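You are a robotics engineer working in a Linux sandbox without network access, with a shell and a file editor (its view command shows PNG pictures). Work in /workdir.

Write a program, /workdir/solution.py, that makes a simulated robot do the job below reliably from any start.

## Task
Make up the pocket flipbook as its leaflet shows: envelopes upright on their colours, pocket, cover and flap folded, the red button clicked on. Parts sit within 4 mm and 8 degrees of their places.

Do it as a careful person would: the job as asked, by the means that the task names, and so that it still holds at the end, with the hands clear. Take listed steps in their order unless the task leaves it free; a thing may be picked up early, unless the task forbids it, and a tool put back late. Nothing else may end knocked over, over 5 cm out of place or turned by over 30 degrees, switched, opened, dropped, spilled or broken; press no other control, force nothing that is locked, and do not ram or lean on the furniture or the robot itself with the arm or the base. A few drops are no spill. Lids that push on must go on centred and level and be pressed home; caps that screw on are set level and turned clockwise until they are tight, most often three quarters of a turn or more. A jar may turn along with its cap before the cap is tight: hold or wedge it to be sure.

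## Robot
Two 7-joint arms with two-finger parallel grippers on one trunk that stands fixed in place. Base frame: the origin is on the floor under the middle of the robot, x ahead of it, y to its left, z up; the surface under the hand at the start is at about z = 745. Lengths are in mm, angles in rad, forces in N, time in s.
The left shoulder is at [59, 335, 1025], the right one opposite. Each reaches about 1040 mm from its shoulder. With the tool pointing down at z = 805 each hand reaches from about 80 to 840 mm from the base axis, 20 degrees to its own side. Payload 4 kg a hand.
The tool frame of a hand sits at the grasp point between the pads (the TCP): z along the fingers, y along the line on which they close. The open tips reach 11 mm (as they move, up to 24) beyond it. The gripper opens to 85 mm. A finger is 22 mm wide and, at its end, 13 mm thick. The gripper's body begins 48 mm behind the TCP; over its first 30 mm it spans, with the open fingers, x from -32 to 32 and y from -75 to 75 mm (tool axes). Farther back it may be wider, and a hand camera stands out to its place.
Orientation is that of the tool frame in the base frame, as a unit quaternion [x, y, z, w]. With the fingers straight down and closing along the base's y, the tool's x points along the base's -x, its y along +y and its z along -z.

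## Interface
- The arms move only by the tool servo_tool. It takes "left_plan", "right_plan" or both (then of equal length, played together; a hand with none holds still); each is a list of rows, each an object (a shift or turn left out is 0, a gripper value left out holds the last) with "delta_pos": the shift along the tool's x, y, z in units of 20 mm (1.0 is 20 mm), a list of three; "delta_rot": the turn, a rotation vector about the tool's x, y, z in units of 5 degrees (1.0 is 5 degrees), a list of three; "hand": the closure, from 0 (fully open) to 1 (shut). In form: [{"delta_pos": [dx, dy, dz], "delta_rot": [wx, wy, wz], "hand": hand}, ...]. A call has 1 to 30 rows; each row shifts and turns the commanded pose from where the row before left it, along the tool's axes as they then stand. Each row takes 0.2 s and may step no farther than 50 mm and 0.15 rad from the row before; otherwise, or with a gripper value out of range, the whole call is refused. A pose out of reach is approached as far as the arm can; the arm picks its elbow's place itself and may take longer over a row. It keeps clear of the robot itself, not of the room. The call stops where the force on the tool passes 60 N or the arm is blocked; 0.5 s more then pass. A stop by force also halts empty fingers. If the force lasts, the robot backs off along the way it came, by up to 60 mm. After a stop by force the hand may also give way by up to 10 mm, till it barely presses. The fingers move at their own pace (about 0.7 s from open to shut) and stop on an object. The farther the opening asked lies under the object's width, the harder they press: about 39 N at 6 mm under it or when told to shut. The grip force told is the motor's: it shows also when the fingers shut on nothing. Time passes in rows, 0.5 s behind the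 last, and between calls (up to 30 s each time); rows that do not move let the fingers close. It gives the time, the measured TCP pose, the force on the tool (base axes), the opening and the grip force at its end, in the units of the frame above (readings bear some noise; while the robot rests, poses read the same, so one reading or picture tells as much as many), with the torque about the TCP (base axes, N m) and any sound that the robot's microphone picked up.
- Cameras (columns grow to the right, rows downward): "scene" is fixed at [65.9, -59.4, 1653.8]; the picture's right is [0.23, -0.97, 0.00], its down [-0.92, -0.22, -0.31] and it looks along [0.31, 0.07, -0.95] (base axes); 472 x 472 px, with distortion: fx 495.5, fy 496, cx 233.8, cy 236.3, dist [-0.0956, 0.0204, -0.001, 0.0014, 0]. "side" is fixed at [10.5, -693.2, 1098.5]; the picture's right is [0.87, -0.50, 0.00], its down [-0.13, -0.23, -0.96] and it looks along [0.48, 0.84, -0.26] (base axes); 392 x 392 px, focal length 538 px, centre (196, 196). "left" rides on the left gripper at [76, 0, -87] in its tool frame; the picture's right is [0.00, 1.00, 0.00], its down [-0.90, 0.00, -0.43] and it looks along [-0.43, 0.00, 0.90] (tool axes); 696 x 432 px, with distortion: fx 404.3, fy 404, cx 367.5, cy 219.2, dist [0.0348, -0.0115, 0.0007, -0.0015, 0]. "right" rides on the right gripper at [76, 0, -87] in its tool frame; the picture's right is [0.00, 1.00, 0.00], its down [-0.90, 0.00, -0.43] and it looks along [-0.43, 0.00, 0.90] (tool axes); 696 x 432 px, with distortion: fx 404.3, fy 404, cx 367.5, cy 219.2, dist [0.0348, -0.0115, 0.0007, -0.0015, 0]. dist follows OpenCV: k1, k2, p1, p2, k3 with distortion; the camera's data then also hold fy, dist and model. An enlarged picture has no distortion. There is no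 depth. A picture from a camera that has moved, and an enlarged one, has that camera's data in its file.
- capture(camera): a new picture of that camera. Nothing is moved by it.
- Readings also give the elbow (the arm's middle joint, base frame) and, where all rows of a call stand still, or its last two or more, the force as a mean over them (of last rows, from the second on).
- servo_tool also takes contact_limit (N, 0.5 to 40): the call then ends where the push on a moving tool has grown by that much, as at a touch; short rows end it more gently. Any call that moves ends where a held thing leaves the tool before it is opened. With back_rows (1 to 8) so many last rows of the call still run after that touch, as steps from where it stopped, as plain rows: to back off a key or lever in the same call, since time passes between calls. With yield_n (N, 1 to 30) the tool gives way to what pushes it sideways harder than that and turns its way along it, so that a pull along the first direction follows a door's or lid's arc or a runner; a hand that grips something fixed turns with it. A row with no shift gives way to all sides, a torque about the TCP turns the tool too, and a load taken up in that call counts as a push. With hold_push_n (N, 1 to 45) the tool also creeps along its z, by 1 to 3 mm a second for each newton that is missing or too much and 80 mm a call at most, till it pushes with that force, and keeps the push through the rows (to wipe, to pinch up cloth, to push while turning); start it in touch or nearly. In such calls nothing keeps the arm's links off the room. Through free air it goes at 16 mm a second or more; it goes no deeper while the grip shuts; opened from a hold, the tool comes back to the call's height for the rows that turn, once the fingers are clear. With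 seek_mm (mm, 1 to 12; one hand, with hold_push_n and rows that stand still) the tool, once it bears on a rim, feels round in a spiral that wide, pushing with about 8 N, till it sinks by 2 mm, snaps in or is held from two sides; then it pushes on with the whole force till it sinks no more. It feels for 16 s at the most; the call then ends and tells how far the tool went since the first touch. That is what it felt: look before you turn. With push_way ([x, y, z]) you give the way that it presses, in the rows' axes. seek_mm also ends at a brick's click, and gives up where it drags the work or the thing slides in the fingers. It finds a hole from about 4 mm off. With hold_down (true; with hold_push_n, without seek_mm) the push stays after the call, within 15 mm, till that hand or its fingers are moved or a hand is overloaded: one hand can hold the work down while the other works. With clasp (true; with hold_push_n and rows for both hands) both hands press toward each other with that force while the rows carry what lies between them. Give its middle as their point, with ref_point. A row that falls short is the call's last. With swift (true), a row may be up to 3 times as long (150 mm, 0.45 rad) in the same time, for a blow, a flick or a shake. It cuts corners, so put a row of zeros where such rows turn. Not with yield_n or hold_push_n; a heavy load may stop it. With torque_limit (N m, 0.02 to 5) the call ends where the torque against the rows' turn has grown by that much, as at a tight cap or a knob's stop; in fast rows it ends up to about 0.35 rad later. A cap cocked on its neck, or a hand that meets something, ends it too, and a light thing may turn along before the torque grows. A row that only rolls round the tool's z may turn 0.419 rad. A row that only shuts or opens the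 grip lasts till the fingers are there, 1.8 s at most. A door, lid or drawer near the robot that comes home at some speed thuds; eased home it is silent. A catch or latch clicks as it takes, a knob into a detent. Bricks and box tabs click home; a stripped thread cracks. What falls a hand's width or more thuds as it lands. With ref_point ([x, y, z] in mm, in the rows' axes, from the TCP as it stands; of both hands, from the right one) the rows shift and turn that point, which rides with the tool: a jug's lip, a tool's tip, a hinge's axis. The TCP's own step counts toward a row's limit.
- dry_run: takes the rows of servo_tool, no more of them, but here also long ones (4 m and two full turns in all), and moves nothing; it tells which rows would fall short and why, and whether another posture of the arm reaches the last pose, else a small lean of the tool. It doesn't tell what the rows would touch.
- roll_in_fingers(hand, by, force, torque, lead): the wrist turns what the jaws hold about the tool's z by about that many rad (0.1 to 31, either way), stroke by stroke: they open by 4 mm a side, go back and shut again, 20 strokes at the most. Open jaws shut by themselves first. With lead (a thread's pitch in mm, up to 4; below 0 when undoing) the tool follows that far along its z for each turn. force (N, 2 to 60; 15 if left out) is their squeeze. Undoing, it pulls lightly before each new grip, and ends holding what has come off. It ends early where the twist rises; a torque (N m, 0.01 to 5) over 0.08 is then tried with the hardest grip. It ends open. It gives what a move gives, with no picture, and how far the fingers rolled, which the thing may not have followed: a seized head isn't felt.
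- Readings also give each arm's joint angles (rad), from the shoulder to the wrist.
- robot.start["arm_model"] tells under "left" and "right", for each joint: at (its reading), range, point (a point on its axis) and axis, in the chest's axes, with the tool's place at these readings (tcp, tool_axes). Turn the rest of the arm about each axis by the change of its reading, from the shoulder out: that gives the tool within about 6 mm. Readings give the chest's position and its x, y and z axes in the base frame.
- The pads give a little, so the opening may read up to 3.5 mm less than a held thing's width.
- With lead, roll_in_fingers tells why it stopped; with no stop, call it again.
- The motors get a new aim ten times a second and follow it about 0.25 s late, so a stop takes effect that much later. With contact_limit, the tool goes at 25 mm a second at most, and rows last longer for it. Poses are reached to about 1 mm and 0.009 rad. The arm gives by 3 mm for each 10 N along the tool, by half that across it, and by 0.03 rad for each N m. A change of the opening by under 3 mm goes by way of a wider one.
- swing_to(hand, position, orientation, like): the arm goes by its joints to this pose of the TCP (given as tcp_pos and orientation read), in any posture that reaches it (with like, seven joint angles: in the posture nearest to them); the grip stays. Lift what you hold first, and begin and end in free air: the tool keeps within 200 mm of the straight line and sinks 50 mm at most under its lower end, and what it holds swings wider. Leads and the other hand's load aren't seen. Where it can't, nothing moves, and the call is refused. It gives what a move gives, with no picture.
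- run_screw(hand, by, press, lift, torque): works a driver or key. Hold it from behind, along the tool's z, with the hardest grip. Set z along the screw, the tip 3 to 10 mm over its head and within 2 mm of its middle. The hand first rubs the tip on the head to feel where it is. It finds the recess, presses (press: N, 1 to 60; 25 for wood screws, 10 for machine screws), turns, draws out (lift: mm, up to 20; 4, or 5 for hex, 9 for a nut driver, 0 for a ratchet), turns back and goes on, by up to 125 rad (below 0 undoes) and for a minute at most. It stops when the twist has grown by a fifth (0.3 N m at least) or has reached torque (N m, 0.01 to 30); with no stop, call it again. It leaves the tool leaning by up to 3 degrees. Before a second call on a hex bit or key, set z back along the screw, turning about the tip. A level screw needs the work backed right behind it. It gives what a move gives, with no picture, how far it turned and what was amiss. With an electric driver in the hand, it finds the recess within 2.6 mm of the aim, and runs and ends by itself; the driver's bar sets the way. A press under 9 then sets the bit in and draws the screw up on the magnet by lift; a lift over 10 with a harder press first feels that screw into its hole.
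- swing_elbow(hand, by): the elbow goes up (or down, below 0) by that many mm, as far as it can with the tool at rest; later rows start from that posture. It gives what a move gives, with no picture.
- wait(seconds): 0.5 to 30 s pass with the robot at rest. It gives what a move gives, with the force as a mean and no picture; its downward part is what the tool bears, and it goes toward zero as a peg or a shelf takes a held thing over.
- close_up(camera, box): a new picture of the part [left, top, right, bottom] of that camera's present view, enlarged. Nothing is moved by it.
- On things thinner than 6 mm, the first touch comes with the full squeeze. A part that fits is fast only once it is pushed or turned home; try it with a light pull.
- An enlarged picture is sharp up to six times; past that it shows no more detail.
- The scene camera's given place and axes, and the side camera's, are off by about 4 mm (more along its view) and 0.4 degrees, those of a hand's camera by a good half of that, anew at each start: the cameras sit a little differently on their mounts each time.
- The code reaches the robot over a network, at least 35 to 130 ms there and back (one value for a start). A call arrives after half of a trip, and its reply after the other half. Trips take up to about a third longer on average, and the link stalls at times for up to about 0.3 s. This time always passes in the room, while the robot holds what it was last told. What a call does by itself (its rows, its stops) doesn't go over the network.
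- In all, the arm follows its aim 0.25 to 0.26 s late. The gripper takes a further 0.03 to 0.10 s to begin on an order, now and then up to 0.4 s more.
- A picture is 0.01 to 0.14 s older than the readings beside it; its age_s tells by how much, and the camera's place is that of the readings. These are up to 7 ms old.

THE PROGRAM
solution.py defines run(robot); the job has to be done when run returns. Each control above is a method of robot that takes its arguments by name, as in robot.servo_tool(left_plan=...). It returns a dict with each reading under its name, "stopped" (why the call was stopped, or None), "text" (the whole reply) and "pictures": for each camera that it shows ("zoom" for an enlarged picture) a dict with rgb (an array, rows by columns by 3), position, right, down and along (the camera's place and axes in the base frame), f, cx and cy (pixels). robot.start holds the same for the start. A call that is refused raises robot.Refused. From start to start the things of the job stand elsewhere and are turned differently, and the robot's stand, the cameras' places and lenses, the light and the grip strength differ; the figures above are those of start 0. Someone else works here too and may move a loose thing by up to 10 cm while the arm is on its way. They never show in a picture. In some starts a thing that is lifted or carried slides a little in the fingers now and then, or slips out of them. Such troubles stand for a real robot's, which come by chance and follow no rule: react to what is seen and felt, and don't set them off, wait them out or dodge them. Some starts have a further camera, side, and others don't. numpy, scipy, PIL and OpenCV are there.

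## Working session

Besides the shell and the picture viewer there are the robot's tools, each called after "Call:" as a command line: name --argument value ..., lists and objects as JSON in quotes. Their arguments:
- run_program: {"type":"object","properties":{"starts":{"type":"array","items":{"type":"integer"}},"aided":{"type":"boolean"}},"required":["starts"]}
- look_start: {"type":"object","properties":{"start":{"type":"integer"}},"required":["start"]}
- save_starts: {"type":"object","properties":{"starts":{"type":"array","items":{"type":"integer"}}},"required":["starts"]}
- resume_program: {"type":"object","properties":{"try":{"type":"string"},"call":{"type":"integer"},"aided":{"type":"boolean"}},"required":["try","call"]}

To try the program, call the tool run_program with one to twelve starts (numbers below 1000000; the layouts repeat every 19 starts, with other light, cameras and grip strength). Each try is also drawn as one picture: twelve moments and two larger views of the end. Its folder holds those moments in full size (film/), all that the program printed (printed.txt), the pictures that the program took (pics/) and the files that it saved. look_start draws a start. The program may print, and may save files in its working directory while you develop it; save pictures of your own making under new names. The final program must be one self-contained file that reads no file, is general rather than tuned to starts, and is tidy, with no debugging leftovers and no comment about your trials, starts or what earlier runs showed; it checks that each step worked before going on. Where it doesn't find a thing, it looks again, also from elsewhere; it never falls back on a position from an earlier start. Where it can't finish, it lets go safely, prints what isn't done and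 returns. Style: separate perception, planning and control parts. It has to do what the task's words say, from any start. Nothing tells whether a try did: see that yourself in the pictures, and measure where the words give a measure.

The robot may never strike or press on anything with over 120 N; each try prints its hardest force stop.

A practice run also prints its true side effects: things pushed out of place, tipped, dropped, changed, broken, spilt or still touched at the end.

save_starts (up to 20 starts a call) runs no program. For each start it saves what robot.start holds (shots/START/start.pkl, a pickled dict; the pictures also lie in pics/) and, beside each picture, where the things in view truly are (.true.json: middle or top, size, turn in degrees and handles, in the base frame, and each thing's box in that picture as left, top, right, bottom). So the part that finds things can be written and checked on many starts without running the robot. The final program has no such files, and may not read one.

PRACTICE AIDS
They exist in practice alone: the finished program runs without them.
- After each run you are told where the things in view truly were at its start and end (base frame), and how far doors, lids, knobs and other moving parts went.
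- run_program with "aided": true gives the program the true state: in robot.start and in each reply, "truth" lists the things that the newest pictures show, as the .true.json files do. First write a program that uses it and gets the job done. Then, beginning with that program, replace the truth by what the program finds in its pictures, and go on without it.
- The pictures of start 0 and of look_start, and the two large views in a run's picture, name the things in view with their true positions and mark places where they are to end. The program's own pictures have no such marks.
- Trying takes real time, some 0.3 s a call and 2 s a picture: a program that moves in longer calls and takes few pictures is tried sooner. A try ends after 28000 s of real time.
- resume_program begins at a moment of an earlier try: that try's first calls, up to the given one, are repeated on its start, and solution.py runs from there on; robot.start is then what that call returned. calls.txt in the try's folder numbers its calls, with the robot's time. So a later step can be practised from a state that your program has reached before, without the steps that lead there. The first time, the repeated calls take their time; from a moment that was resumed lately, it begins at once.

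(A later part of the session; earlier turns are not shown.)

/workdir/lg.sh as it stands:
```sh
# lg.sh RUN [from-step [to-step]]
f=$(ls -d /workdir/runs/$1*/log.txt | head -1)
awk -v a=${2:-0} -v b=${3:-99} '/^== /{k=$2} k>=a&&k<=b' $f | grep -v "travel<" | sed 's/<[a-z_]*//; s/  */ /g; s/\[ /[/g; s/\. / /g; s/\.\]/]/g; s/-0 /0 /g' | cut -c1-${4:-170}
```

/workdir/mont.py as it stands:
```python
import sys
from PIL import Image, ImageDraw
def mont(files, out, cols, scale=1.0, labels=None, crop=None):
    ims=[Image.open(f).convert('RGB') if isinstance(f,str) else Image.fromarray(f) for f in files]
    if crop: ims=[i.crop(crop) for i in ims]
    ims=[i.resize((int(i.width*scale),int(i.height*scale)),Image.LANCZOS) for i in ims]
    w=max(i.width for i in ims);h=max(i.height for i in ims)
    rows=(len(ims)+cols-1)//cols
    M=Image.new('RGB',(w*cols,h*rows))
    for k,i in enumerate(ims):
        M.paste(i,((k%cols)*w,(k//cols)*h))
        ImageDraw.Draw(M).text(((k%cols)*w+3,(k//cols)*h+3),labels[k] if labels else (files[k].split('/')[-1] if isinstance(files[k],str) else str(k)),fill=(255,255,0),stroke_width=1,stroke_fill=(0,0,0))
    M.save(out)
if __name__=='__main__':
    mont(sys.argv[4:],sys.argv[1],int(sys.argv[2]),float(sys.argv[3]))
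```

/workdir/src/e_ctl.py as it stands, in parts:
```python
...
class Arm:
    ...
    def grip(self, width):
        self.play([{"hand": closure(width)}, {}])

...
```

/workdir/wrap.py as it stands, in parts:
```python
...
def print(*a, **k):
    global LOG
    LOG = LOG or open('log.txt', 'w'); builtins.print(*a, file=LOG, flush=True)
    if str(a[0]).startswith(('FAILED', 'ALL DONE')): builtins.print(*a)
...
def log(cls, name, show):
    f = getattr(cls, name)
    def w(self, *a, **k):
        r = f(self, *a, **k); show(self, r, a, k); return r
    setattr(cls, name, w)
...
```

Call:
run_program --starts '[22,55,57,58,59,60]' --aided true

```text
start 22: the program ran to its end; ended at 562 s after 271 calls; force stops 0; side effects: folio cover is still touched; folio flap is still touched; picture: runs/056_start22/film.png
truly, at the start (base frame, mm): scored flipbook middle [452.0, -33.0, 755.0], turned -86.0 degrees; hook-backed envelope middle [480.0, 137.0, 759.0], turned -80.0 degrees; hook-backed envelope middle [407.0, -232.0, 759.0], turned -90.0 degrees; hook-backed envelope middle [493.0, -233.0, 759.0], turned -90.0 degrees; hook-backed envelope middle [395.0, 122.0, 759.0], turned -80.0 degrees; closure button middle [461.0, -135.0, 751.0], turned -157.0 degrees; scored flipbook cover middle [446.0, 60.0, 751.0], turned to 6.9 degrees (shut 90.0, open 0.0); envelope rest middle [438.0, 130.0, 751.0], turned 10.0 degrees; snowy roof middle [472.0, 248.0, 775.0], turned -90.0 degrees; window wall middle [569.0, 280.0, 780.0], turned -90.0 degrees; tall fir half middle [631.0, 260.0, 797.0], turned -90.0 degrees; pocket flipbook leaflet middle [668.0, -84.0, 878.0], turned -90.0 degrees; scored flipbook spine middle [449.0, 14.0, 746.0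], turned to -0.0 degrees (shut 90.0, open 0.0); envelope rest middle [450.0, -233.0, 751.0], turned 0.0 degrees; scored flipbook closure flap middle [458.0, -103.0, 752.0], turned to 22.0 degrees (shut 90.0, open 0.0); gable wall middle [631.0, 344.0, 806.0], turned -90.0 degrees
truly, at the end (base frame, mm): scored flipbook middle [472.0, -60.0, 754.0], turned -85.0 degrees; hook-backed envelope middle [502.0, -57.0, 750.0], turned 95.0 degrees; hook-backed envelope middle [441.0, -63.0, 752.0], turned 95.0 degrees; hook-backed envelope middle [503.0, -57.0, 748.0], turned -85.0 degrees; hook-backed envelope middle [443.0, -63.0, 748.0], turned -85.0 degrees; closure button middle [364.0, 38.0, 751.0], turned -157.0 degrees; scored flipbook closure flap middle [478.0, -132.0, 746.0], turned to -0.3 degrees (shut 90.0, open 0.0); scored flipbook wing middle [476.0, -109.0, 746.0], turned to 0.3 degrees (shut 90.0, open 0.0); scored flipbook cover middle [472.0, -60.0, 754.0], turned to 80.2 degrees (shut 90.0, open 0.0); scored flipbook spine middle [468.0, -18.0, 750.0], turned to 99.9 degrees (shut 90.0, open 0.0); scored flipbook pocket middle [425.0, -76.0, 750.0], turned to 132.3 degrees (shut 90.0, open 0.0); scored flipbook gusset middle [410.0, -66.0, 747.0], turned to 45.3 degrees (shut 90.0, open 0.0); envelope rest middle [450.0, -233.0, 751.0], turned 0.0 degrees; pocket flipbook leaflet middle [668.0, -84.0, 878.0], turned -90.0 degrees; envelope rest middle [438.0, 130.0, 751.0], turned 10.0 degrees; snowy roof middle [472.0, 248.0, 775.0], turned -90.0 degrees
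truly, parts that move: scored flipbook cover turns from 90 (shut) to 0 (open) degrees: 6.9 at the start, 2.9 to 80.2 on the way, 80.2 at the end; scored flipbook spine turns from 90 (shut) to 0 (open) degrees: -0 at the start, -3.2 to 99.9 on the way, 99.9 at the end; scored flipbook closure flap turns from 90 (shut) to 0 (open) degrees: 22 at the start, -0.3 to 22 on the way, -0.3 at the end; scored flipbook wing turns from 90 (shut) to 0 (open) degrees: -0 at the start, -1.9 to 0.8 on the way, 0.3 at the end; scored flipbook pocket turns from 90 (shut) to 0 (open) degrees: 20 at the start, 20 to 155.6 on the way, 132.3 at the end; scored flipbook gusset turns from 90 (shut) to 0 (open) degrees: -0 at the start, -0 to 46.2 on the way, 45.3 at the end
ALL DONE 271 561.0

start 55: the program ran to its end; ended at 349 s after 203 calls; force stops 0; side effects: none; picture: runs/056_start55/film.png
truly, at the start (base frame, mm): scored flipbook middle [437.0, -16.0, 755.0], turned -104.0 degrees; hook-backed envelope middle [440.0, 177.0, 759.0], turned -70.0 degrees; hook-backed envelope middle [452.0, -202.0, 759.0], turned -75.0 degrees; hook-backed envelope middle [535.0, -180.0, 759.0], turned -75.0 degrees; hook-backed envelope middle [360.0, 147.0, 759.0], turned -70.0 degrees; closure button middle [317.0, -11.0, 751.0], turned 150.0 degrees; snowy roof middle [472.0, 298.0, 775.0], turned -90.0 degrees; window wall middle [569.0, 330.0, 780.0], turned -90.0 degrees; tall fir half middle [631.0, 310.0, 797.0], turned -90.0 degrees; envelope rest middle [400.0, 162.0, 751.0], turned 20.0 degrees; scored flipbook cover middle [459.0, 75.0, 751.0], turned to 6.9 degrees (shut 90.0, open 0.0); envelope rest middle [493.0, -191.0, 751.0], turned 15.0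 degrees; scored flipbook closure flap middle [420.0, -84.0, 752.0], turned to 22.0 degrees (shut 90.0, open 0.0); scored flipbook wing middle [425.0, -63.0, 746.0], turned to -0.0 degrees (shut 90.0, open 0.0); pocket flipbook leaflet middle [710.0, 7.0, 878.0], turned -88.0 degrees; gable wall middle [631.0, 394.0, 806.0], turned -90.0 degrees
truly, at the end (base frame, mm): scored flipbook middle [442.0, -5.0, 755.0], turned -103.0 degrees; hook-backed envelope middle [495.0, 77.0, 749.0], turned -103.0 degrees; hook-backed envelope middle [419.0, 46.0, 750.0], turned -108.0 degrees; hook-backed envelope middle [473.0, -13.0, 748.0], turned -104.0 degrees; hook-backed envelope middle [414.0, 3.0, 748.0], turned -104.0 degrees; closure button middle [540.0, 45.0, 751.0], turned 151.0 degrees; village base middle [400.0, 530.0, 754.0], turned -90.0 degrees; battery tea light middle [370.0, 305.0, 763.0], turned -90.0 degrees; snowy roof middle [472.0, 298.0, 775.0], turned -90.0 degrees; door wall middle [569.0, 498.0, 796.0], turned -90.0 degrees; short fir half middle [569.0, 414.0, 785.0], turned -90.0 degrees; window wall middle [569.0, 330.0, 780.0], turned -90.0 degrees; window wall middle [569.0, 582.0, 790.0], turned -90.0 degrees; gable wall middle [631.0, 394.0, 806.0], turned -90.0 degrees; window wall middle [631.0, 478.0, 790.0], turned -90.0 degrees; envelope rest middle [400.0, 162.0, 751.0], turned 20.0 degrees
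truly, parts that move: scored flipbook cover turns from 90 (shut) to 0 (open) degrees: 6.9 at the start, -0.1 to 6.9 on the way, 1.8 at the end; scored flipbook closure flap turns from 90 (shut) to 0 (open) degrees: 22 at the start, 22 to 22 on the way, 22 at the end; scored flipbook wing turns from 90 (shut) to 0 (open) degrees: -0 at the start, -0 to 0.5 on the way, 0.5 at the end; scored flipbook pocket turns from 90 (shut) to 0 (open) degrees: 20 at the start, 20 to 20 on the way, 20 at the end; scored flipbook spine turns from 90 (shut) to 0 (open) degrees: -0 at the start, -2.6 to 0.5 on the way, -0.6 at the end; scored flipbook gusset turns from 90 (shut) to 0 (open) degrees: -0 at the start, -0 to 0.9 on the way, 0.9 at the end
FAILED the green envelope the green envelope did not come to lie on its colour

start 57: the program ran to its end; ended at 418 s after 248 calls; force stops 0; side effects: folio cover is still touched; folio flap is still touched; picture: runs/056_start57/film.png
truly, at the start (base frame, mm): scored flipbook middle [326.0, 0.0, 755.0], turned -69.0 degrees; hook-backed envelope middle [450.0, 196.0, 759.0], turned -83.0 degrees; hook-backed envelope middle [347.0, -198.0, 759.0], turned -85.0 degrees; hook-backed envelope middle [432.0, -190.0, 759.0], turned -85.0 degrees; hook-backed envelope middle [365.0, 186.0, 759.0], turned -83.0 degrees; closure button middle [485.0, 4.0, 751.0], turned -83.0 degrees; pocket flipbook leaflet middle [636.0, 41.0, 878.0], turned -89.0 degrees; tall fir half middle [531.0, 310.0, 797.0], turned -90.0 degrees; envelope rest middle [407.0, 191.0, 751.0], turned 7.0 degrees; window wall middle [469.0, 330.0, 780.0], turned -90.0 degrees; envelope rest middle [390.0, -194.0, 751.0], turned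 5.0 degrees; snowy roof middle [372.0, 298.0, 775.0], turned -90.0 degrees; gable wall middle [531.0, 394.0, 806.0], turned -90.0 degrees; short fir half middle [469.0, 414.0, 785.0], turned -90.0 degrees; scored flipbook cover middle [292.0, 87.0, 751.0], turned to 6.9 degrees (shut 90.0, open 0.0); scored flipbook spine middle [308.0, 44.0, 746.0], turned to -0.0 degrees (shut 90.0, open 0.0)
truly, at the end (base frame, mm): scored flipbook middle [349.0, -19.0, 754.0], turned -75.0 degrees; hook-backed envelope middle [378.0, -9.0, 750.0], turned 105.0 degrees; hook-backed envelope middle [319.0, -25.0, 752.0], turned 105.0 degrees; hook-backed envelope middle [379.0, -12.0, 748.0], turned -76.0 degrees; hook-backed envelope middle [320.0, -26.0, 748.0], turned -75.0 degrees; closure button middle [485.0, 4.0, 751.0], turned -83.0 degrees; scored flipbook closure flap middle [368.0, -88.0, 746.0], turned to -0.3 degrees (shut 90.0, open 0.0); scored flipbook wing middle [362.0, -66.0, 746.0], turned to 0.2 degrees (shut 90.0, open 0.0); scored flipbook cover middle [348.0, -17.0, 754.0], turned to 95.4 degrees (shut 90.0, open 0.0); scored flipbook spine middle [338.0, 23.0, 750.0], turned to 84.9 degrees (shut 90.0, open 0.0); scored flipbook pocket middle [306.0, -43.0, 750.0], turned to 130.9 degrees (shut 90.0, open 0.0); scored flipbook gusset middle [290.0, -35.0, 747.0], turned to 46.9 degrees (shut 90.0, open 0.0); envelope rest middle [390.0, -194.0, 751.0], turned 5.0 degrees; envelope rest middle [407.0, 191.0, 751.0], turned 7.0 degrees; pocket flipbook leaflet middle [636.0, 41.0, 878.0], turned -89.0 degrees; snowy roof middle [372.0, 298.0, 775.0], turned -90.0 degrees
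truly, parts that move: scored flipbook cover turns from 90 (shut) to 0 (open) degrees: 6.9 at the start, 2.9 to 95.7 on the way, 95.4 at the end; scored flipbook spine turns from 90 (shut) to 0 (open) degrees: -0 at the start, -3.2 to 84.9 on the way, 84.9 at the end; scored flipbook gusset turns from 90 (shut) to 0 (open) degrees: -0 at the start, -0 to 46.9 on the way, 46.9 at the end; scored flipbook pocket turns from 90 (shut) to 0 (open) degrees: 20 at the start, 20 to 154.3 on the way, 130.9 at the end; scored flipbook wing turns from 90 (shut) to 0 (open) degrees: -0 at the start, -2.3 to 0.7 on the way, 0.2 at the end; scored flipbook closure flap turns from 90 (shut) to 0 (open) degrees: 22 at the start, -0.3 to 22 on the way, -0.3 at the end
ALL DONE 248 416.9

start 58: the program ran to its end; ended at 524 s after 301 calls; force stops 0; side effects: folio cover is still touched; folio flap is still touched; picture: runs/056_start58/film.png
truly, at the start (base frame, mm): scored flipbook middle [380.0, -39.0, 755.0], turned -78.0 degrees; hook-backed envelope middle [354.0, 173.0, 759.0], turned -82.0 degrees; hook-backed envelope middle [367.0, -174.0, 759.0], turned -81.0 degrees; hook-backed envelope middle [452.0, -160.0, 759.0], turned -81.0 degrees; hook-backed envelope middle [269.0, 162.0, 759.0], turned -82.0 degrees; closure button middle [488.0, -29.0, 751.0], turned -103.0 degrees; envelope rest middle [409.0, -167.0, 751.0], turned 9.0 degrees; pocket flipbook leaflet middle [643.0, 15.0, 878.0], turned -89.0 degrees; scored flipbook closure flap middle [395.0, -108.0, 752.0], turned to 22.0 degrees (shut 90.0, open 0.0); scored flipbook cover middle [362.0, 52.0, 751.0], turned to 6.9 degrees (shut 90.0, open 0.0); scored flipbook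 wing middle [390.0, -87.0, 746.0], turned to -0.0 degrees (shut 90.0, open 0.0); scored flipbook spine middle [371.0, 8.0, 746.0], turned to -0.0 degrees (shut 90.0, open 0.0); envelope rest middle [312.0, 168.0, 751.0], turned 8.0 degrees; tall fir half middle [531.0, 310.0, 797.0], turned -90.0 degrees; snowy roof middle [372.0, 298.0, 775.0], turned -90.0 degrees; window wall middle [469.0, 330.0, 780.0], turned -90.0 degrees
truly, at the end (base frame, mm): scored flipbook middle [382.0, -29.0, 754.0], turned -85.0 degrees; hook-backed envelope middle [415.0, -26.0, 750.0], turned 94.0 degrees; hook-backed envelope middle [353.0, -30.0, 752.0], turned 94.0 degrees; hook-backed envelope middle [413.0, -27.0, 748.0], turned -85.0 degrees; hook-backed envelope middle [352.0, -30.0, 748.0], turned -85.0 degrees; closure button middle [488.0, -29.0, 751.0], turned -103.0 degrees; scored flipbook closure flap middle [388.0, -100.0, 746.0], turned to -0.3 degrees (shut 90.0, open 0.0); scored flipbook wing middle [386.0, -77.0, 746.0], turned to 0.2 degrees (shut 90.0, open 0.0); scored flipbook cover middle [382.0, -29.0, 754.0], turned to 80.1 degrees (shut 90.0, open 0.0); scored flipbook spine middle [379.0, 14.0, 750.0], turned to 100.0 degrees (shut 90.0, open 0.0); envelope rest middle [409.0, -167.0, 751.0], turned 9.0 degrees; scored flipbook pocket middle [335.0, -44.0, 749.0], turned to 133.8 degrees (shut 90.0, open 0.0); scored flipbook gusset middle [321.0, -33.0, 747.0], turned to 43.8 degrees (shut 90.0, open 0.0); envelope rest middle [312.0, 168.0, 751.0], turned 8.0 degrees; pocket flipbook leaflet middle [643.0, 15.0, 878.0], turned -89.0 degrees; snowy roof middle [372.0, 298.0, 775.0], turned -90.0 degrees
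truly, parts that move: scored flipbook closure flap turns from 90 (shut) to 0 (open) degrees: 22 at the start, -0.3 to 22 on the way, -0.3 at the end; scored flipbook cover turns from 90 (shut) to 0 (open) degrees: 6.9 at the start, 2.9 to 80.1 on the way, 80.1 at the end; scored flipbook wing turns from 90 (shut) to 0 (open) degrees: -0 at the start, -2.1 to 0.6 on the way, 0.2 at the end; scored flipbook spine turns from 90 (shut) to 0 (open) degrees: -0 at the start, -3.2 to 108.6 on the way, 100 at the end; scored flipbook gusset turns from 90 (shut) to 0 (open) degrees: -0 at the start, -0 to 50.5 on the way, 43.8 at the end; scored flipbook pocket turns from 90 (shut) to 0 (open) degrees: 20 at the start, 20 to 154.2 on the way, 133.8 at the end
ALL DONE 301 523.0

start 59: the program ran to its end; ended at 454 s after 265 calls; force stops 0; side effects: folio cover is still touched; folio flap is still touched; picture: runs/056_start59/film.png
truly, at the start (base frame, mm): scored flipbook middle [360.0, -34.0, 755.0], turned -102.0 degrees; hook-backed envelope middle [371.0, 179.0, 759.0], turned -90.0 degrees; hook-backed envelope middle [322.0, -186.0, 759.0], turned -90.0 degrees; hook-backed envelope middle [408.0, -186.0, 759.0], turned -90.0 degrees; hook-backed envelope middle [285.0, 180.0, 759.0], turned -90.0 degrees; closure button middle [268.0, -116.0, 751.0], turned 43.0 degrees; pocket flipbook leaflet middle [570.0, -16.0, 878.0], turned -95.0 degrees; envelope rest middle [365.0, -186.0, 751.0], turned 0.0 degrees; scored flipbook cover middle [379.0, 58.0, 751.0], turned to 6.9 degrees (shut 90.0, open 0.0); snowy roof middle [372.0, 298.0, 775.0], turned -90.0 degrees; envelope rest middle [328.0, 179.0, 751.0], turned 0.0 degrees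; tall fir half middle [531.0, 310.0, 797.0], turned -90.0 degrees; window wall middle [469.0, 330.0, 780.0], turned -90.0 degrees; scored flipbook spine middle [370.0, 13.0, 746.0], turned to -0.0 degrees (shut 90.0, open 0.0); scored flipbook closure flap middle [345.0, -102.0, 752.0], turned to 22.0 degrees (shut 90.0, open 0.0); scored flipbook wing middle [350.0, -81.0, 746.0], turned to -0.0 degrees (shut 90.0, open 0.0)
truly, at the end (base frame, mm): scored flipbook middle [368.0, -36.0, 754.0], turned -96.0 degrees; hook-backed envelope middle [399.0, -42.0, 750.0], turned 84.0 degrees; hook-backed envelope middle [340.0, -34.0, 752.0], turned 84.0 degrees; hook-backed envelope middle [400.0, -39.0, 748.0], turned -96.0 degrees; hook-backed envelope middle [339.0, -33.0, 748.0], turned -96.0 degrees; closure button middle [292.0, 74.0, 751.0], turned 43.0 degrees; scored flipbook closure flap middle [361.0, -108.0, 746.0], turned to -0.3 degrees (shut 90.0, open 0.0); scored flipbook wing middle [363.0, -85.0, 746.0], turned to 0.3 degrees (shut 90.0, open 0.0); scored flipbook cover middle [368.0, -36.0, 754.0], turned to 80.2 degrees (shut 90.0, open 0.0); scored flipbook spine middle [372.0, 6.0, 750.0], turned to 99.9 degrees (shut 90.0, open 0.0); envelope rest middle [365.0, -186.0, 751.0], turned 0.0 degrees; scored flipbook pocket middle [319.0, -43.0, 750.0], turned to 132.4 degrees (shut 90.0, open 0.0); scored flipbook gusset middle [307.0, -30.0, 747.0], turned to 45.3 degrees (shut 90.0, open 0.0); pocket flipbook leaflet middle [570.0, -16.0, 878.0], turned -95.0 degrees; envelope rest middle [328.0, 179.0, 751.0], turned 0.0 degrees; snowy roof middle [372.0, 298.0, 775.0], turned -90.0 degrees
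truly, parts that move: scored flipbook cover turns from 90 (shut) to 0 (open) degrees: 6.9 at the start, 2.8 to 80.2 on the way, 80.2 at the end; scored flipbook spine turns from 90 (shut) to 0 (open) degrees: -0 at the start, -3.2 to 112.1 on the way, 99.9 at the end; scored flipbook closure flap turns from 90 (shut) to 0 (open) degrees: 22 at the start, -0.3 to 22 on the way, -0.3 at the end; scored flipbook wing turns from 90 (shut) to 0 (open) degrees: -0 at the start, -2.2 to 0.6 on the way, 0.3 at the end; scored flipbook gusset turns from 90 (shut) to 0 (open) degrees: -0 at the start, -0 to 45.3 on the way, 45.3 at the end; scored flipbook pocket turns from 90 (shut) to 0 (open) degrees: 20 at the start, 19.9 to 155.6 on the way, 132.4 at the end
ALL DONE 265 453.8

start 60: the program ran to its end; ended at 470 s after 256 calls; force stops 0; side effects: folio cover is still touched; folio flap is still touched; picture: runs/056_start60/film.png
truly, at the start (base frame, mm): scored flipbook middle [452.0, -33.0, 755.0], turned -86.0 degrees; hook-backed envelope middle [480.0, 137.0, 759.0], turned -80.0 degrees; hook-backed envelope middle [407.0, -232.0, 759.0], turned -90.0 degrees; hook-backed envelope middle [493.0, -233.0, 759.0], turned -90.0 degrees; hook-backed envelope middle [395.0, 122.0, 759.0], turned -80.0 degrees; closure button middle [461.0, -135.0, 751.0], turned -157.0 degrees; snowy roof middle [472.0, 248.0, 775.0], turned -90.0 degrees; window wall middle [569.0, 280.0, 780.0], turned -90.0 degrees; tall fir half middle [631.0, 260.0, 797.0], turned -90.0 degrees; envelope rest middle [438.0, 130.0, 751.0], turned 10.0 degrees; gable wall middle [631.0, 344.0, 806.0], turned -90.0 degrees; scored flipbook cover middle [446.0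, 60.0, 751.0], turned to 6.9 degrees (shut 90.0, open 0.0); short fir half middle [569.0, 364.0, 785.0], turned -90.0 degrees; battery tea light middle [370.0, 255.0, 763.0], turned -90.0 degrees; scored flipbook spine middle [449.0, 14.0, 746.0], turned to -0.0 degrees (shut 90.0, open 0.0); envelope rest middle [450.0, -233.0, 751.0], turned 0.0 degrees
truly, at the end (base frame, mm): scored flipbook middle [459.0, -70.0, 754.0], turned -86.0 degrees; hook-backed envelope middle [491.0, -68.0, 750.0], turned 94.0 degrees; hook-backed envelope middle [429.0, -72.0, 752.0], turned 94.0 degrees; hook-backed envelope middle [490.0, -68.0, 748.0], turned -86.0 degrees; hook-backed envelope middle [429.0, -72.0, 747.0], turned -87.0 degrees; closure button middle [547.0, 91.0, 751.0], turned -156.0 degrees; scored flipbook closure flap middle [463.0, -141.0, 746.0], turned to -0.3 degrees (shut 90.0, open 0.0); scored flipbook wing middle [462.0, -118.0, 746.0], turned to 0.3 degrees (shut 90.0, open 0.0); scored flipbook cover middle [459.0, -70.0, 754.0], turned to 80.2 degrees (shut 90.0, open 0.0); scored flipbook spine middle [456.0, -28.0, 750.0], turned to 100.0 degrees (shut 90.0, open 0.0); scored flipbook pocket middle [411.0, -84.0, 749.0], turned to 136.1 degrees (shut 90.0, open 0.0); envelope rest middle [450.0, -233.0, 751.0], turned 0.0 degrees; scored flipbook gusset middle [397.0, -74.0, 747.0], turned to 41.2 degrees (shut 90.0, open 0.0); pocket flipbook leaflet middle [668.0, -84.0, 878.0], turned -90.0 degrees; envelope rest middle [438.0, 133.0, 751.0], turned 8.0 degrees; snowy roof middle [472.0, 248.0, 775.0], turned -90.0 degrees
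truly, parts that move: scored flipbook cover turns from 90 (shut) to 0 (open) degrees: 6.9 at the start, 2.9 to 80.2 on the way, 80.2 at the end; scored flipbook spine turns from 90 (shut) to 0 (open) degrees: -0 at the start, -3.1 to 102.5 on the way, 100 at the end; scored flipbook closure flap turns from 90 (shut) to 0 (open) degrees: 22 at the start, -0.3 to 22 on the way, -0.3 at the end; scored flipbook wing turns from 90 (shut) to 0 (open) degrees: -0 at the start, -5.1 to 1.1 on the way, 0.3 at the end; scored flipbook pocket turns from 90 (shut) to 0 (open) degrees: 20 at the start, 20 to 153.5 on the way, 136.1 at the end; scored flipbook gusset turns from 90 (shut) to 0 (open) degrees: -0 at the start, -0 to 48 on the way, 41.2 at the end
ALL DONE 256 469.4
```

```bash
cd /workdir && sh lg.sh 056_start55 4 5 170 | tail -70; for s in 22 57 58 59 60; do echo $s $(sh lg.sh 056_start$s 7 7 | grep -E '#|l follow|seat' | sed 's/ F \[[^]]*\]//; s/ w[0-9.]*\/[0-9]*//; s/ w0 f0//; s/ g[0-9]* p[0-9]*//; s/^ *[0-9]* [a-z_]* l [a-z]*//; s/False//; s/# [a-z]*//' | tr '\n' ' ' ); done
```

```text
== 4 the blue envelope @call 105 t=219
 109 see blue True (533.9,-180.6,-75.2,h13) err [-0.3 1.2] 0.2
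 snowflake [0.6 -0.7 0 ]
 114 take r grip [136.4 134.9 12.1] F [1 1 0] w62.0/17
 117 book True (436.2,-16.2,-103.9,h0) 4.2 err [-0.4 0.7] -0.1
 118 lay_envelope r follow False [0.5 31.5 11.4] F [1 0 0] w62.0/17
 snowflake [0.5 -0.3 0 ]
 124 lay_envelope r touch True [-0.8 31.3 1.6] F [0 0 0] w62.0/17
 125 release r grip [0 31.1 3.6] F [0 -1 1] w69.1/0
 127 book True (436.4,-16.0,-104.0,h0) 4.1 err [-0.2 0.6] -0.0
 snowflake [0.5 -0.3 0 ]
 offset 0.6
 128 press_envelope r grip [-0.2 32.1 42.3] F [0 -1 -0] w0.0/26
 130 press_envelope r touch True [-0.3 31.5 3.7] F [0 0 1] w0.0/26
 131 press_envelope r press [-0.4 31.6 3.4] F [2 0 9] w0.0/26
== 5 the green envelope @call 132 t=259
 135 see green True (450.9,-202.9,-75.2,h13) err [-0.6 1.3] 0.2
 snowflake [0.2 -0.8 0 ]
 142 take r grip [178.3 59.3 11.5] F [0 0 0] w62.0/17
 >> 144 servo_tool stopped in row 7 (right hand): the held thing left the tool; the commanded pose is now the measured one ['stopped in row 7 (right hand): the held thing
 148 see green False (432.1,-82.1,-104.0,h0) err [-65.8 19.6] -0.0
 151 see green True (450.5,-187.8,-76.9,h13) err [0.5 1.4] -0.1
 154 see green True (451.0,-189.2,-76.8,h13) err [-0.9 1.2] -0.2
 snowflake [0.2 -0.8 0 ]
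 162 take r grip [164 56.3 12.8] F [1 0 3] w62.0/18
 >> 164 servo_tool stopped in row 10 (right hand): the held thing left the tool; the commanded pose is now the measured one ['stopped in row 10 (right hand): the held thi
 169 see green True (415.3,41.4,-108.6,h3) err [0.2 0.8] 0.6
 171 see green True (415.5,41.2,-108.8,h3) err [0.1 0.5] 0.8
 snowflake [-0.3 -0.5 0 ]
 176 take l grip [-48.2 -32.6 3.6] F [2 -1 7] w56.5/3
 177 take l grip [-48.1 -32.5 7.7] F [0 0 0] w73.7/0
 177 TAKE FAILED green 0 [-48.1 -32.5 7.7] [0.3 0.1 0.4]
 180 see green True (415.9,43.0,-108.5,h3) err [-0.3 1.1] -0.5
 snowflake [0.4 0.1 0 ]
 188 take l grip [-51 -32.7 3.6] F [1 0 4] w57.8/2
 189 take l grip [-52 -33.3 6 ] F [0 0 -0] w74.1/0
 189 TAKE FAILED green 0 [-52 -33.3 6 ] [0.4 0 -0.4]
 192 see green True (417.5,45.4,-107.8,h3) err [0.2 0.6] -0.2
 snowflake [0.1 -0.4 0 ]
 197 take l grip [-54.1 -32.5 3.6] F [0 0 5] w58.8/2
 198 take l grip [-54.1 -32.4 8.5] F [1 -1 0] w74.6/0
 198 TAKE FAILED green 0 [-54.1 -32.4 8.5] [-0.8 -0.4 0 ]
FAILED the green envelope the green envelope did not come to lie on its colour
 # failed g1 p20 s-1 c2 w0 f22 [-12 2.8] 1.0 0
22 s0 c4 w1 f22 [0.2 0.5] 0.4 0 s0 c4 w1 f22 [0.2 0.5] 0.4 0 s15 c61 w1 f22 [0.2 0.5] 0.4 0 [-121.7 27.8 20.5] s1 c20 w1 f22 [0.2 0.5] 0.4 0 [-53.5 30.1 55 ] s12 c58 w1 f22 [0.2 0.5] 0.4 0 s15 c72 w1 f22 [0.2 0.5] 0.4 0 [-39 30.4 56.8] s54 c45 w1 f22 [0.2 0.5] 0.4 0 s52 c47 w0 f22 [1.2 0.5] 0.4 0 s52 c47 w-1 f22 [1.2 0.5] 0.4 0 s47 c40 w-1 f22 [1.2 0.5] 0.4 0 [-60.1 36.3 59.1] s51 c41 w-1 f22 [1.2 0.5] 0.4 0 [-6.5 36.1 19.7] s94 c72 w-1 f22 [1.2 0.5] 0.4 0 s95 c69 w0 f21 [4 -1.8] 0.4 0 s95 c69 w-2 f2 [5 -1.8] 0.4 0 s95 c68 w-2 f2 [5 -1.8] 0.4 0 True [-6.3 36.2 12.1] s99 c79 [5.1 -0.9] 0.4 0 [-5.4 36.8 10.1] s100 c80 [5.1 -0.9] 0.4 0 s100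 c80 [4.1 -0.8] 0.4 0 7 s100 c80 [4.1 -0.8] 0.4 0
57 s0 c4 w1 f22 [0.4 -0.9] -0.4 0 s0 c4 w1 f22 [0.4 -0.9] -0.4 0 s14 c63 w1 f22 [0.4 -0.9] -0.4 0 [-120.6 30.7 20.6] s0 c21 w1 f22 [0.4 -0.9] -0.4 0 [-55 28.9 56.5] s11 c58 w1 f22 [0.4 -0.9] -0.4 0 s12 c74 w1 f22 [0.4 -0.9] -0.4 0 [-39.6 29.3 57.4] s42 c57 w1 f22 [0.4 -0.9] -0.4 0 s41 c58 w0 f22 [1.3 -1.1] -0.4 0 s41 c58 w-1 f22 [1.3 -1.1] -0.4 0 s42 c43 w-1 f22 [1.3 -1.1] -0.4 0 [-60.4 35.1 59.7] s46 c45 w-1 f22 [1.3 -1.1] -0.4 0 [-8.4 36.6 20.5] s80 c84 w-1 f22 [1.6 -0.1] -0.4 0 s78 c84 w0 f22 [4.2 -1.9] 0.6 0 s78 c84 w-2 f2 [4.2 -1.9] 0.6 0 s78 c84 w-2 f2 [4.2 -1.9] 0.6 0 True [-5.8 36.1 11.4] s84 c96 [4.2 -1.9] 0.6 0 [-6.1 35.6 9.9] s84 c96 [4.2 -1.9] 0.6 0 s85 c95 [4.2 -1.9] 0.6 0 7 s85 c95 [4.2 -1.9] 0.6 0
58 s0 c4 w1 f22 [0.3 0.6] -0.2 0 s0 c4 w1 f22 [0.3 0.6] -0.2 0 s15 c62 w1 f22 [0.3 0.6] -0.2 0 [-119.9 29.3 19.5] s1 c21 w1 f22 [0.3 0.6] -0.2 0 [-54.6 29.6 56.1] s11 c58 w1 f22 [0.3 0.6] -0.2 0 s13 c73 w1 f22 [0.3 0.6] -0.2 0 [-38.8 30.1 58 ] s57 c42 w1 f22 [-0.7 0.6] -0.2 0 s51 c48 w0 f22 [1.4 1.5] -0.2 0 s51 c47 w0 f22 [1.4 1.5] -0.2 0 s52 c34 w0 f22 [1.4 1.5] -0.2 0 [-60.5 35.4 59.4] s56 c34 w0 f22 [1.4 1.5] -0.2 0 [-7.3 37.4 21.9] s99 c62 w0 f22 [1.4 1.5] -0.2 0 s101 c59 w0 f22 [4.3 0.3] 0.8 0 s101 c59 w-2 f2 [4.3 0.3] 0.8 0 s101 c59 w-2 f2 [4.3 0.3] 0.8 0 True [-5.9 37.3 15.9] s109 c62 [4.3 0.3] 0.8 0 [-5.7 37.1 14.4] s108 c62 [4.3 0.3] 0.8 0 [-8.7 37.5 11.1] s100 c80 [4.3 0.3] 0.8 0 s100 c80 [4.3 0.3] 0.8 0 7 s100 c80 [4.3 0.3] 0.8 0
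59 s0 c4 w1 f22 [-0.7 0.4] -0.2 0 s0 c4 w1 f22 [-0.7 0.4] -0.2 0 s15 c62 w1 f22 [-0.7 0.4] -0.2 0 [-120.4 29.7 21.3] s1 c20 w1 f22 [-0.7 0.4] -0.2 0 [-54.8 30.2 55.3] s12 c58 w1 f22 [-0.7 0.4] -0.2 0 s13 c73 w1 f22 [-0.7 0.4] -0.2 0 [-38.3 29.9 57.4] s69 c30 w1 f22 [-0.7 0.4] -0.2 0 s64 c35 w0 f22 [0.3 0.5] -0.2 0 s64 c35 w0 f22 [0.3 0.5] -0.2 0 s56 c31 w-1 f22 [0.3 0.5] -0.2 0 [-60.4 35.8 59.8] s60 c32 w-1 f22 [0.3 0.5] -0.2 0 [-6.9 35.8 20.6] s105 c60 w-1 f22 [0.3 0.5] -0.2 0 s106 c56 w0 f22 [2.4 -0.3] -0.2 0 s106 c56 w-2 f2 [2.4 -0.3] -0.2 0 s106 c56 w-2 f2 [2.4 -0.3] -0.2 0 True [-5.6 35.4 16.2] s112 c58 [2.4 -0.3] -0.2 0 [-5.4 35.5 14.9] s112 c58 [2.4 -0.3] -0.2 0 [-5.7 35.6 14.5] s109 c61 [2.4 -0.3] -0.2 0 [-5.7 35.8 14.2] s108 c63 [2.4 -0.3] -0.2 0 [-8.4 35.8 11.2] s100 c79 [1.4 -0.4] -0.2 0 s100 c80 [1.4 -0.4] -0.2 0 7 s100 c80 [1.4 -0.4] -0.2 0
60 s0 c4 w1 f18 [-0.7 -0.5] 0.3 0 s0 c4 w1 f18 [-0.7 -0.5] 0.3 0 s15 c62 w1 f18 [-0.7 -0.5] 0.3 0 [-119.5 29.4 19.4] s1 c21 w1 f18 [-0.7 -0.5] 0.3 0 [-53.8 30.5 55.8] s12 c58 w1 f18 [-0.7 -0.5] 0.3 0 s14 c72 w1 f18 [-0.7 -0.5] 0.3 0 [-38.5 30.2 57.5] s63 c36 w1 f18 [-0.7 -0.5] 0.3 0 s54 c44 w0 f18 [1.3 -0.6] 0.3 0 s55 c44 w0 f18 [1.3 -0.6] 0.3 0 s49 c37 w-1 f18 [1.3 -0.6] 0.3 0 [-60 36.5 59.8] s53 c38 w-1 f18 [1.3 -0.6] 0.3 0 [-7.4 36.3 20.6] s96 c69 w0 f18 [1.3 -0.6] 0.3 0 s97 c66 w0 f18 [4.3 -1.7] 1.3 0 s97 c66 w-2 f2 [4.3 -1.7] 1.3 0 s97 c66 w-2 f2 [4.3 -1.7] 1.3 0 True [-6.4 36.4 15.3] s102 c70 [4.3 -1.7] 1.3 0 [-6.7 36.5 11 ] s100 c79 [4.3 -1.7] 1.3 0 s100 c80 [4.3 -0.7] 1.3 0 7 s100 c80 [4.3 -0.7] 1.3 0
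```

```bash
cd /workdir && grep -nE '^ *(14[0-5]|16[0-5])\b' runs/056_start55/calls.txt | cut -c1-330; grep -l "left the tool" runs/*/log.txt runs/*/printed.txt 2>/dev/null; grep -h "snowflake" runs/05[2-6]*/log.txt | awk '{gsub(/[\[\]]/," "); if ($2*$2+$3*$3>2.2) print}' | head -20; grep -h "take . grip\|take<[a-z_]* . grip" runs/05[2-6]*/log.txt | grep "w6" | awk '{gsub(/[\[\]]/," "); print $7, $NF}' | sort -n | awk '{printf "%s:%s ", $1, $2}' | cut -c1-600
```

```text
140:140 268.7 s servo_tool
141:141 269.5 s servo_tool
142:142 270.7 s servo_tool
143:143 271.9 s servo_tool
144:144 273.8 s servo_tool
145:145 274.8 s servo_tool
160:160 290.8 s servo_tool
161:161 291.6 s servo_tool
162:162 292.8 s servo_tool
163:163 294.0 s servo_tool
164:164 297.1 s servo_tool
165:165 298.6 s servo_tool
runs/052_start13/log.txt
runs/053_start20/log.txt
runs/055_start49/log.txt
runs/056_start55/log.txt
runs/056_start58/log.txt
runs/005_start0/printed.txt
   snowflake   2.4 -0.3  0.  
   snowflake  1.6 2.3 0.  
   snowflake   1.5 -1.7  0.  
   snowflake  0.2 1.8 0.  
   snowflake  -0.5 -1.6  0.  
   snowflake   1.  -2.1  0.  
   snowflake   1.1 -1.3  0.  
   snowflake  0.2 2.  0.  
   snowflake  -0.2  2.7  0.  
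   snowflake  -0.6  1.5  0.  
   snowflake  -0.4 -2.   0.  
   snowflake  -1.   1.7  0.  
   snowflake  -0.6 -1.5  0.  
   snowflake   0.3 -2.   0.  
   snowflake  1.  1.3 0.  
   snowflake  -1.5  0.4  0.  
   snowflake   1.5 -0.9  0.  
   snowflake  1.6 0.3 0.  
   snowflake   0.2 -2.   0.  
   snowflake  -1.7  1.5  0.  
1.6:w61.6/12 1.6:w62.0/12 1.7:w62.1/11 3.5:w61.9/11 3.8:w62.1/12 10.9:w61.8/16 10.9:w61.8/25 11.:w62.0/17 11.:w62.2/12 11.1:w61.8/24 11.2:w62.0/16 11.2:w62.1/8 11.3:w62.0/10 11.3:w62.0/11 11.4:w61.8/17 11.4:w61.9/11 11.4:w61.9/16 11.4:w61.9/17 11.4:w62.0/21 11.4:w62.1/17 11.4:w62.2/18 11.5:w61.9/11 11.5:w61.9/12 11.5:w61.9/15 11.5:w61.9/20 11.5:w62.0/17 11.5:w62.0/8 11.5:w62.1/12 11.5:w62.1/13 11.5:w62.1/8 11.5:w62.2/11 11.6:w61.8/16 11.6:w61.8/17 11.6:w61.9/11 11.6:w61.9/14 11.6:w61.9/16 11.6:w61.9/16 11.6:w62.1/17 11.6:w62.2/15 11.6:w62.2/20 11.7:w61.7/11 11.7:w61.8/11 11.7:w61.8/17 11.7:w61
```

```bash
cd /workdir && ls runs/056_start55/v1[4-7]*.png | tr '\n' ' '; python mont.py view/m.png 3 0.72 runs/056_start55/v141_right.png runs/056_start55/v151_right.png runs/056_start55/v161_right.png runs/056_start55/v169_*.png runs/056_start55/v171_*.png runs/056_start55/v173_*.png
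```

```text
runs/056_start55/v148_right.png runs/056_start55/v151_right.png runs/056_start55/v154_right.png runs/056_start55/v156_right.png runs/056_start55/v169_left.png runs/056_start55/v171_left.png runs/056_start55/v173_left.png Traceback (most recent call last):
  File "/workdir/mont.py", line 15, in <module>
    mont(sys.argv[4:],sys.argv[1],int(sys.argv[2]),float(sys.argv[3]))
    ~~~~^^^^^^^^^^^^^^^^^^^^^^^^^^^^^^^^^^^^^^^^^^^^^^^^^^^^^^^^^^^^^^
  File "/workdir/mont.py", line 4, in mont
    ims=[Image.open(f).convert('RGB') if isinstance(f,str) else Image.fromarray(f) for f in files]
         ~~~~~~~~~~^^^
    fp = builtins.open(filename, "rb")
FileNotFoundError: [Errno 2] No such file or directory: 'runs/056_start55/v141_right.png'
```

```bash
cd /workdir && for r in 052_start13 053_start20 055_start49 056_start58; do echo "## $r"; sh lg.sh $r 0 99 150 | grep -B3 -A14 "left the tool" | grep -v "snowflake\|book True" | head -22; done; python mont.py view/m.png 3 0.72 runs/056_start55/v148_right.png runs/056_start55/v151_right.png runs/056_start55/v156_right.png runs/056_start55/v169_*.png runs/056_start55/v171_*.png runs/056_start55/v173_*.png
```

```text
## 052_start13
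== 5 the green envelope @call 162 t=381
 165 see green True (322.4,-282.3,-105.8,h13) err [0.5 0.8] -0.2
 172 take r grip [188.6 -84.2 11.9] F [0 1 0] w62.1/12
 >> 174 servo_tool stopped in row 10 (right hand): the held thing left the tool; the commanded pose is now the measured one ['stopped in row 10 (right
 178 see green True (373.5,-90.3,-97.6,h3) err [0.7 -0.4] 0.6
 180 see green True (373.6,-90.3,-97.5,h3) err [0.8 -0.5] 0.5
 184 take r grip [-6.3 -41.6 3.8] F [0 0 4] w62.1/12
 188 lay_envelope r follow False [-96.3 -30.1 16.2] F [0 0 0] w62.1/13
 194 lay_envelope r touch True [-92.8 -31.4 1.7] F [1 -1 -0] w62.1/13
 195 release r grip [-92.8 -31.4 3.4] F [0 -1 0] w68.2/0
 198 press_envelope r grip [-92.9 -32.5 42 ] F [0 0 0] w0.0/24
 200 press_envelope r touch True [-92.6 -31.5 3.7] F [0 0 1] w0.0/22
 201 press_envelope r press [-92.7 -31.4 3.2] F [2 -2 10] w0.0/22
== 6 the pocket @call 202 t=427
## 053_start20
 49 see red True (353.7,173.6,-82.6,h13) err [0.7 0.2] 0.6
 57 take l grip [-199.6 -9.2 11.7] F [0 0 0] w61.7/11
 >> 59 servo_tool stopped in row 7 (left hand): the held thing left the tool; the commanded pose is now the measured one ['stopped in row 7 (left hand
 63 see red True (346.1,14.6,-85.7,h3) err [0.7 0.9] 0.7
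 65 see red True (346.0,14.8,-85.7,h3) err [0.9 0.9] 0.7
 73 take l grip [-41.8 -30.6 1.6] F [1 0 2] w62.0/12
 77 lay_envelope l follow False [-93.1 29.8 15.5] F [0 0 1] w62.0/11
 81 lay_envelope l touch True [-92.9 31.6 1.6] F [0 0 2] w62.0/11
 82 release l grip [-92.9 31.5 3.4] F [0 -1 0] w68.4/0
 offset 0.4
 85 press_envelope l grip [-92.7 31.7 43.3] F [0 0 0] w0.0/24
 87 press_envelope l touch True [-93.3 32.1 3.8] F [0 0 0] w0.0/19
## 055_start49
 55 see red True (446.1,161.1,-90.5,h13) err [1.1 -0.1] -0.5
 62 take l grip [-208.5 63 12.5] F [0 0 1] w62.1/12
 >> 64 servo_tool stopped in row 8 (left hand): the held thing left the tool; the commanded pose is now the measured one ['stopped in row 8 (left hand
 68 see red True (352.9,7.7,-95.7,h3) err [0.7 0.2] 0.7
 70 see red True (353.2,7.9,-95.8,h3) err [0.9 -0.1] 0.8
 78 take l grip [-53.2 -25.7 1.6] F [0 0 -1] w61.6/12
 82 lay_envelope l follow False [-92.2 30.8 15.4] F [0 0 0] w61.6/12
 88 lay_envelope l touch True [-91.8 31 1.4] F [-1 -1 1] w61.6/12
 89 release l grip [-92.6 30.2 3.7] F [0 1 1] w68.4/0
 offset 0.6
 92 press_envelope l grip [-93 29.9 42.7] F [0 0 -0] w0.1/23
 94 press_envelope l touch True [-93.3 30.9 4 ] F [-1 0 0] w0.1/21
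## 056_start58
 130 see green True (366.9,-173.8,-81.3,h13) err [0.2 0 ] 0.3
 138 take r grip [147.1 -26.2 11.7] F [0 -1 -0] w62.0/11
 >> 140 servo_tool stopped in row 8 (right hand): the held thing left the tool; the commanded pose is now the measured one ['stopped in row 8 (right h
 144 see green True (351.3,-23.4,-86.3,h3) err [-0.5 -1.3] 0.3
 146 see green True (351.4,-23.6,-86.3,h3) err [2.4 -0.5] 1.3
 154 take r grip [-3.7 -31 3.5] F [0 0 3] w61.9/11
 158 lay_envelope r follow False [-92.9 -31.9 15.5] F [-1 0 0] w56.6/0
 >> 160 servo_tool stopped in row 1 (right hand): the held thing left the tool; the commanded pose is now the measured one ['stopped in row 1 (right h
 165 see green True (342.4,67.7,-86.4,h3) err [-0.4 -1.4] 0.4
 167 see green True (342.4,67.6,-86.3,h3) err [-0.5 -1.3] 0.3
 175 take l grip [-94 -33.9 3.5] F [-1 -1 4] w59.9/4
 176 take l grip [-94.2 -33.7 7.9] F [0 -1 -1] w73.4/0
 176 TAKE FAILED green 0 [-94.2 -33.7 7.9] [-0.8 -0.2 -0.7]
 179 see green True (341.4,66.2,-86.0,h3) err [0.3 0.6] -0.0
 185 take l grip [-93.1 -34.3 1.7] F [1 -1 0] w62.1/11
 189 lay_envelope l follow False [-94.5 -32.4 12.7] F [0 0 -1] w62.1/11
 193 lay_envelope l touch True [-92 -29.8 1.7] F [-1 0 1] w62.1/11
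 194 release l grip [-93 -28.9 3.6] F [1 0 -0] w68.4/0
```

View /workdir/view/m.png

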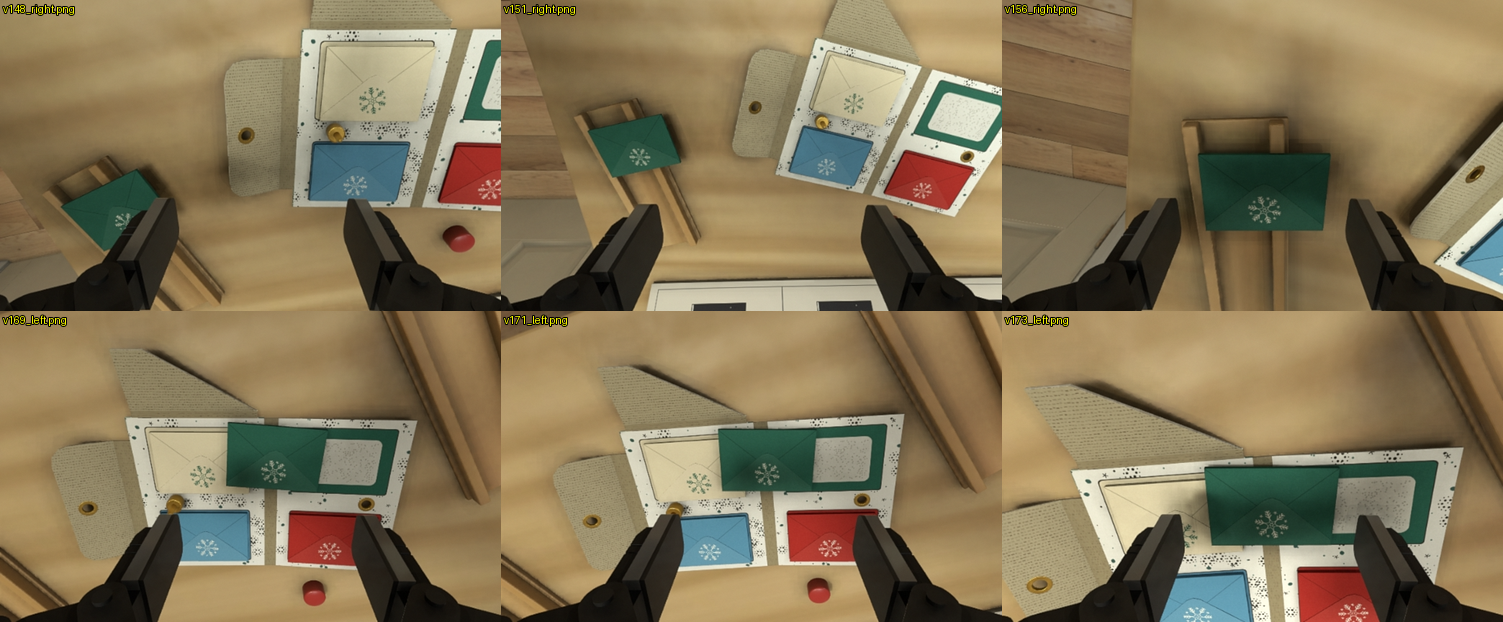

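```bash
cd /workdir
python - <<'E'
import glob,re,numpy as np
for f in sorted(glob.glob('runs/05[2-6]*/log.txt')):
    L=open(f).read().split('\n'); out=[]
    for i,l in enumerate(L):
        if 'lay_envelope' in l and ' touch ' in l:
            z=re.findall(r'-?\d+\.\d*',l.split('[')[1])[2]
            s=[x for x in L[i-2:i] if 'snowflake' in x]
            s=re.findall(r'-?\d+\.\d*',s[0])[:2] if s else '?'
            out.append(f"{','.join(s)}/{z}")
        if 'left the tool' in l and '>>' in l: out.append('SLIP')
    sq=re.findall(r'take\S* . grip.*w6\d\.\d/(\d+)','\n'.join(L))
    if out: print(f.split('/')[1][4:],sq[:1],' '.join(out))
E
```

```text
start13 ['12'] 0.4,0.4/1.6 0.8,-0.4/1.6 -0.4,0.4/1.8 SLIP 0.,-0.8/1.7
start16 ['20'] -0.7,-0.9/1.8 -0.3,-0.5/1.6 0.9,-0.3/1.6 0.5,-0.3/1.4
start22 ['17'] -1.2,0.4/1.9 -0.8,0./1.7
start31 ['13'] -0.1,0.4/1.4 -0.1,-0.9/1.8 0.5,1./1.6 1.,0.8/1.7
start7 ['17'] -1.1,-0.4/1.7 0.9,-0.1/1.6 0.7,-0.6/1.7 0.8,-1./1.5
start20 ['11'] SLIP -0.5,-1.6/1.6 -0.8,-0.3/1.6 1.,-2.1/1.6 1.1,-1.3/1.7
start21 ['25'] -0.4,-0.4/1.8 -0.8,-0.1/1.5 0.8,0.5/1.6 0.8,-0.3/1.7
start25 ['22'] 0.5,0.2/1.9 0.6,-0.7/1.8 -0.5,-0.2/1.8 -0.2,0.5/1.7
start27 ['17'] 0.5,-0.8/1.4
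start28 ['20'] 1.2,-0.2/1.8
start29 ['13'] 0.4,-1./1.4 0.1,-0.9/1.5 -0.4,-2./1.6 -0.6,-1.5/1.6
start30 ['10'] 0.4,0.8/1.7
start33 ['16'] -0.4,0.4/1.6 -0.8,-0.3/1.7 0.7,-0.9/1.5 0.3,-0.8/1.6
start34 ['15'] 0.4,0.1/1.6 0.,-0./1.4 0.4,0./1.8 0.,-0./1.6
start37 ['16'] 0.4,0./1.7
start38 ['20'] 0.1,0.4/1.6 -0.1,-0.4/1.7 0.8,-0.2/1.7 0.8,-0.2/1.3
start22 ['17'] -0.4,0./1.7 -0.4,-0.4/1.5 1.5,-0.9/1.6 1.6,0.3/1.6
start40 ['8'] 0.3,0.8/1.7 -0.4,-0./1.6 0.1,-1.2/1.6 -0.1,0.8/1.5
start42 ['16'] -0.5,0.2/4.3 -0.4,1.1/1.6 0.9,-1.4/1.5 0.8,-1./1.7
start46 ['16'] 0.1,-1.2/1.6 0.3,0.8/2. 0.,-0.4/1.7 0.5,-0.8/1.5
start47 ['8'] 0.5,-0.3/1.5 0.2,-1.2/1.6 -0.3,-0.8/1.7 -0.6,-1.3/1.6
start49 ['12'] SLIP -0.8,0.4/1.4 -0.4,-0.4/1.5 0.9,-2.4/1.7 -0.8,-0.4/1.8
start51 ['9'] 0.9,-1.2/1.6 0.4,0.8/1.8 0.4,0./1.7 0.4,0.4/1.4
start52 ['17'] 0.,0.8/1.7 -0.4,0./1.4 0.8,-0.8/1.6 0.8,-0.8/1.7
start55 ['17'] 0.1,-0.4/1.6 -0.2,-0.9/1.6 1.3,-0.1/1.6 1.,-0.6/1.8
start56 ['17'] 0.5,-0.8/1.7 0.,-0.4/1.7 -0.8,-0.1/1.6 -0.4,-0./1.6
start22 ['16'] -0.7,0.9/1.7 -0.9,-1.1/1.7 1.9,-1.4/1.6 1.6,-0.5/1.4
start55 ['17'] -0.3,-0.5/1.7 -0.1,-1.3/1.7 0.5,-0.3/1.6 SLIP SLIP
start57 ['21'] -0.1,-0.4/1.6 -0.4,0.1/1.6 0.1,-1.3/1.6 0.8,-0.2/1.7
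start58 ['12'] -0.5,-0.8/1.6 0.,0.4/1.5 0.8,-0.5/1.6 SLIP SLIP -0.1,-1.2/1.7
start59 ['18'] 0.4,0.4/1.9 0.4,-0.4/1.7 -0.3,-1.2/1.5 -0.7,-1.3/1.7
start60 ['11'] 0.4,-0.4/3. 0.4,0.4/1.6 -0.7,0.9/1.6 -0.4,-0.4/5.2
```

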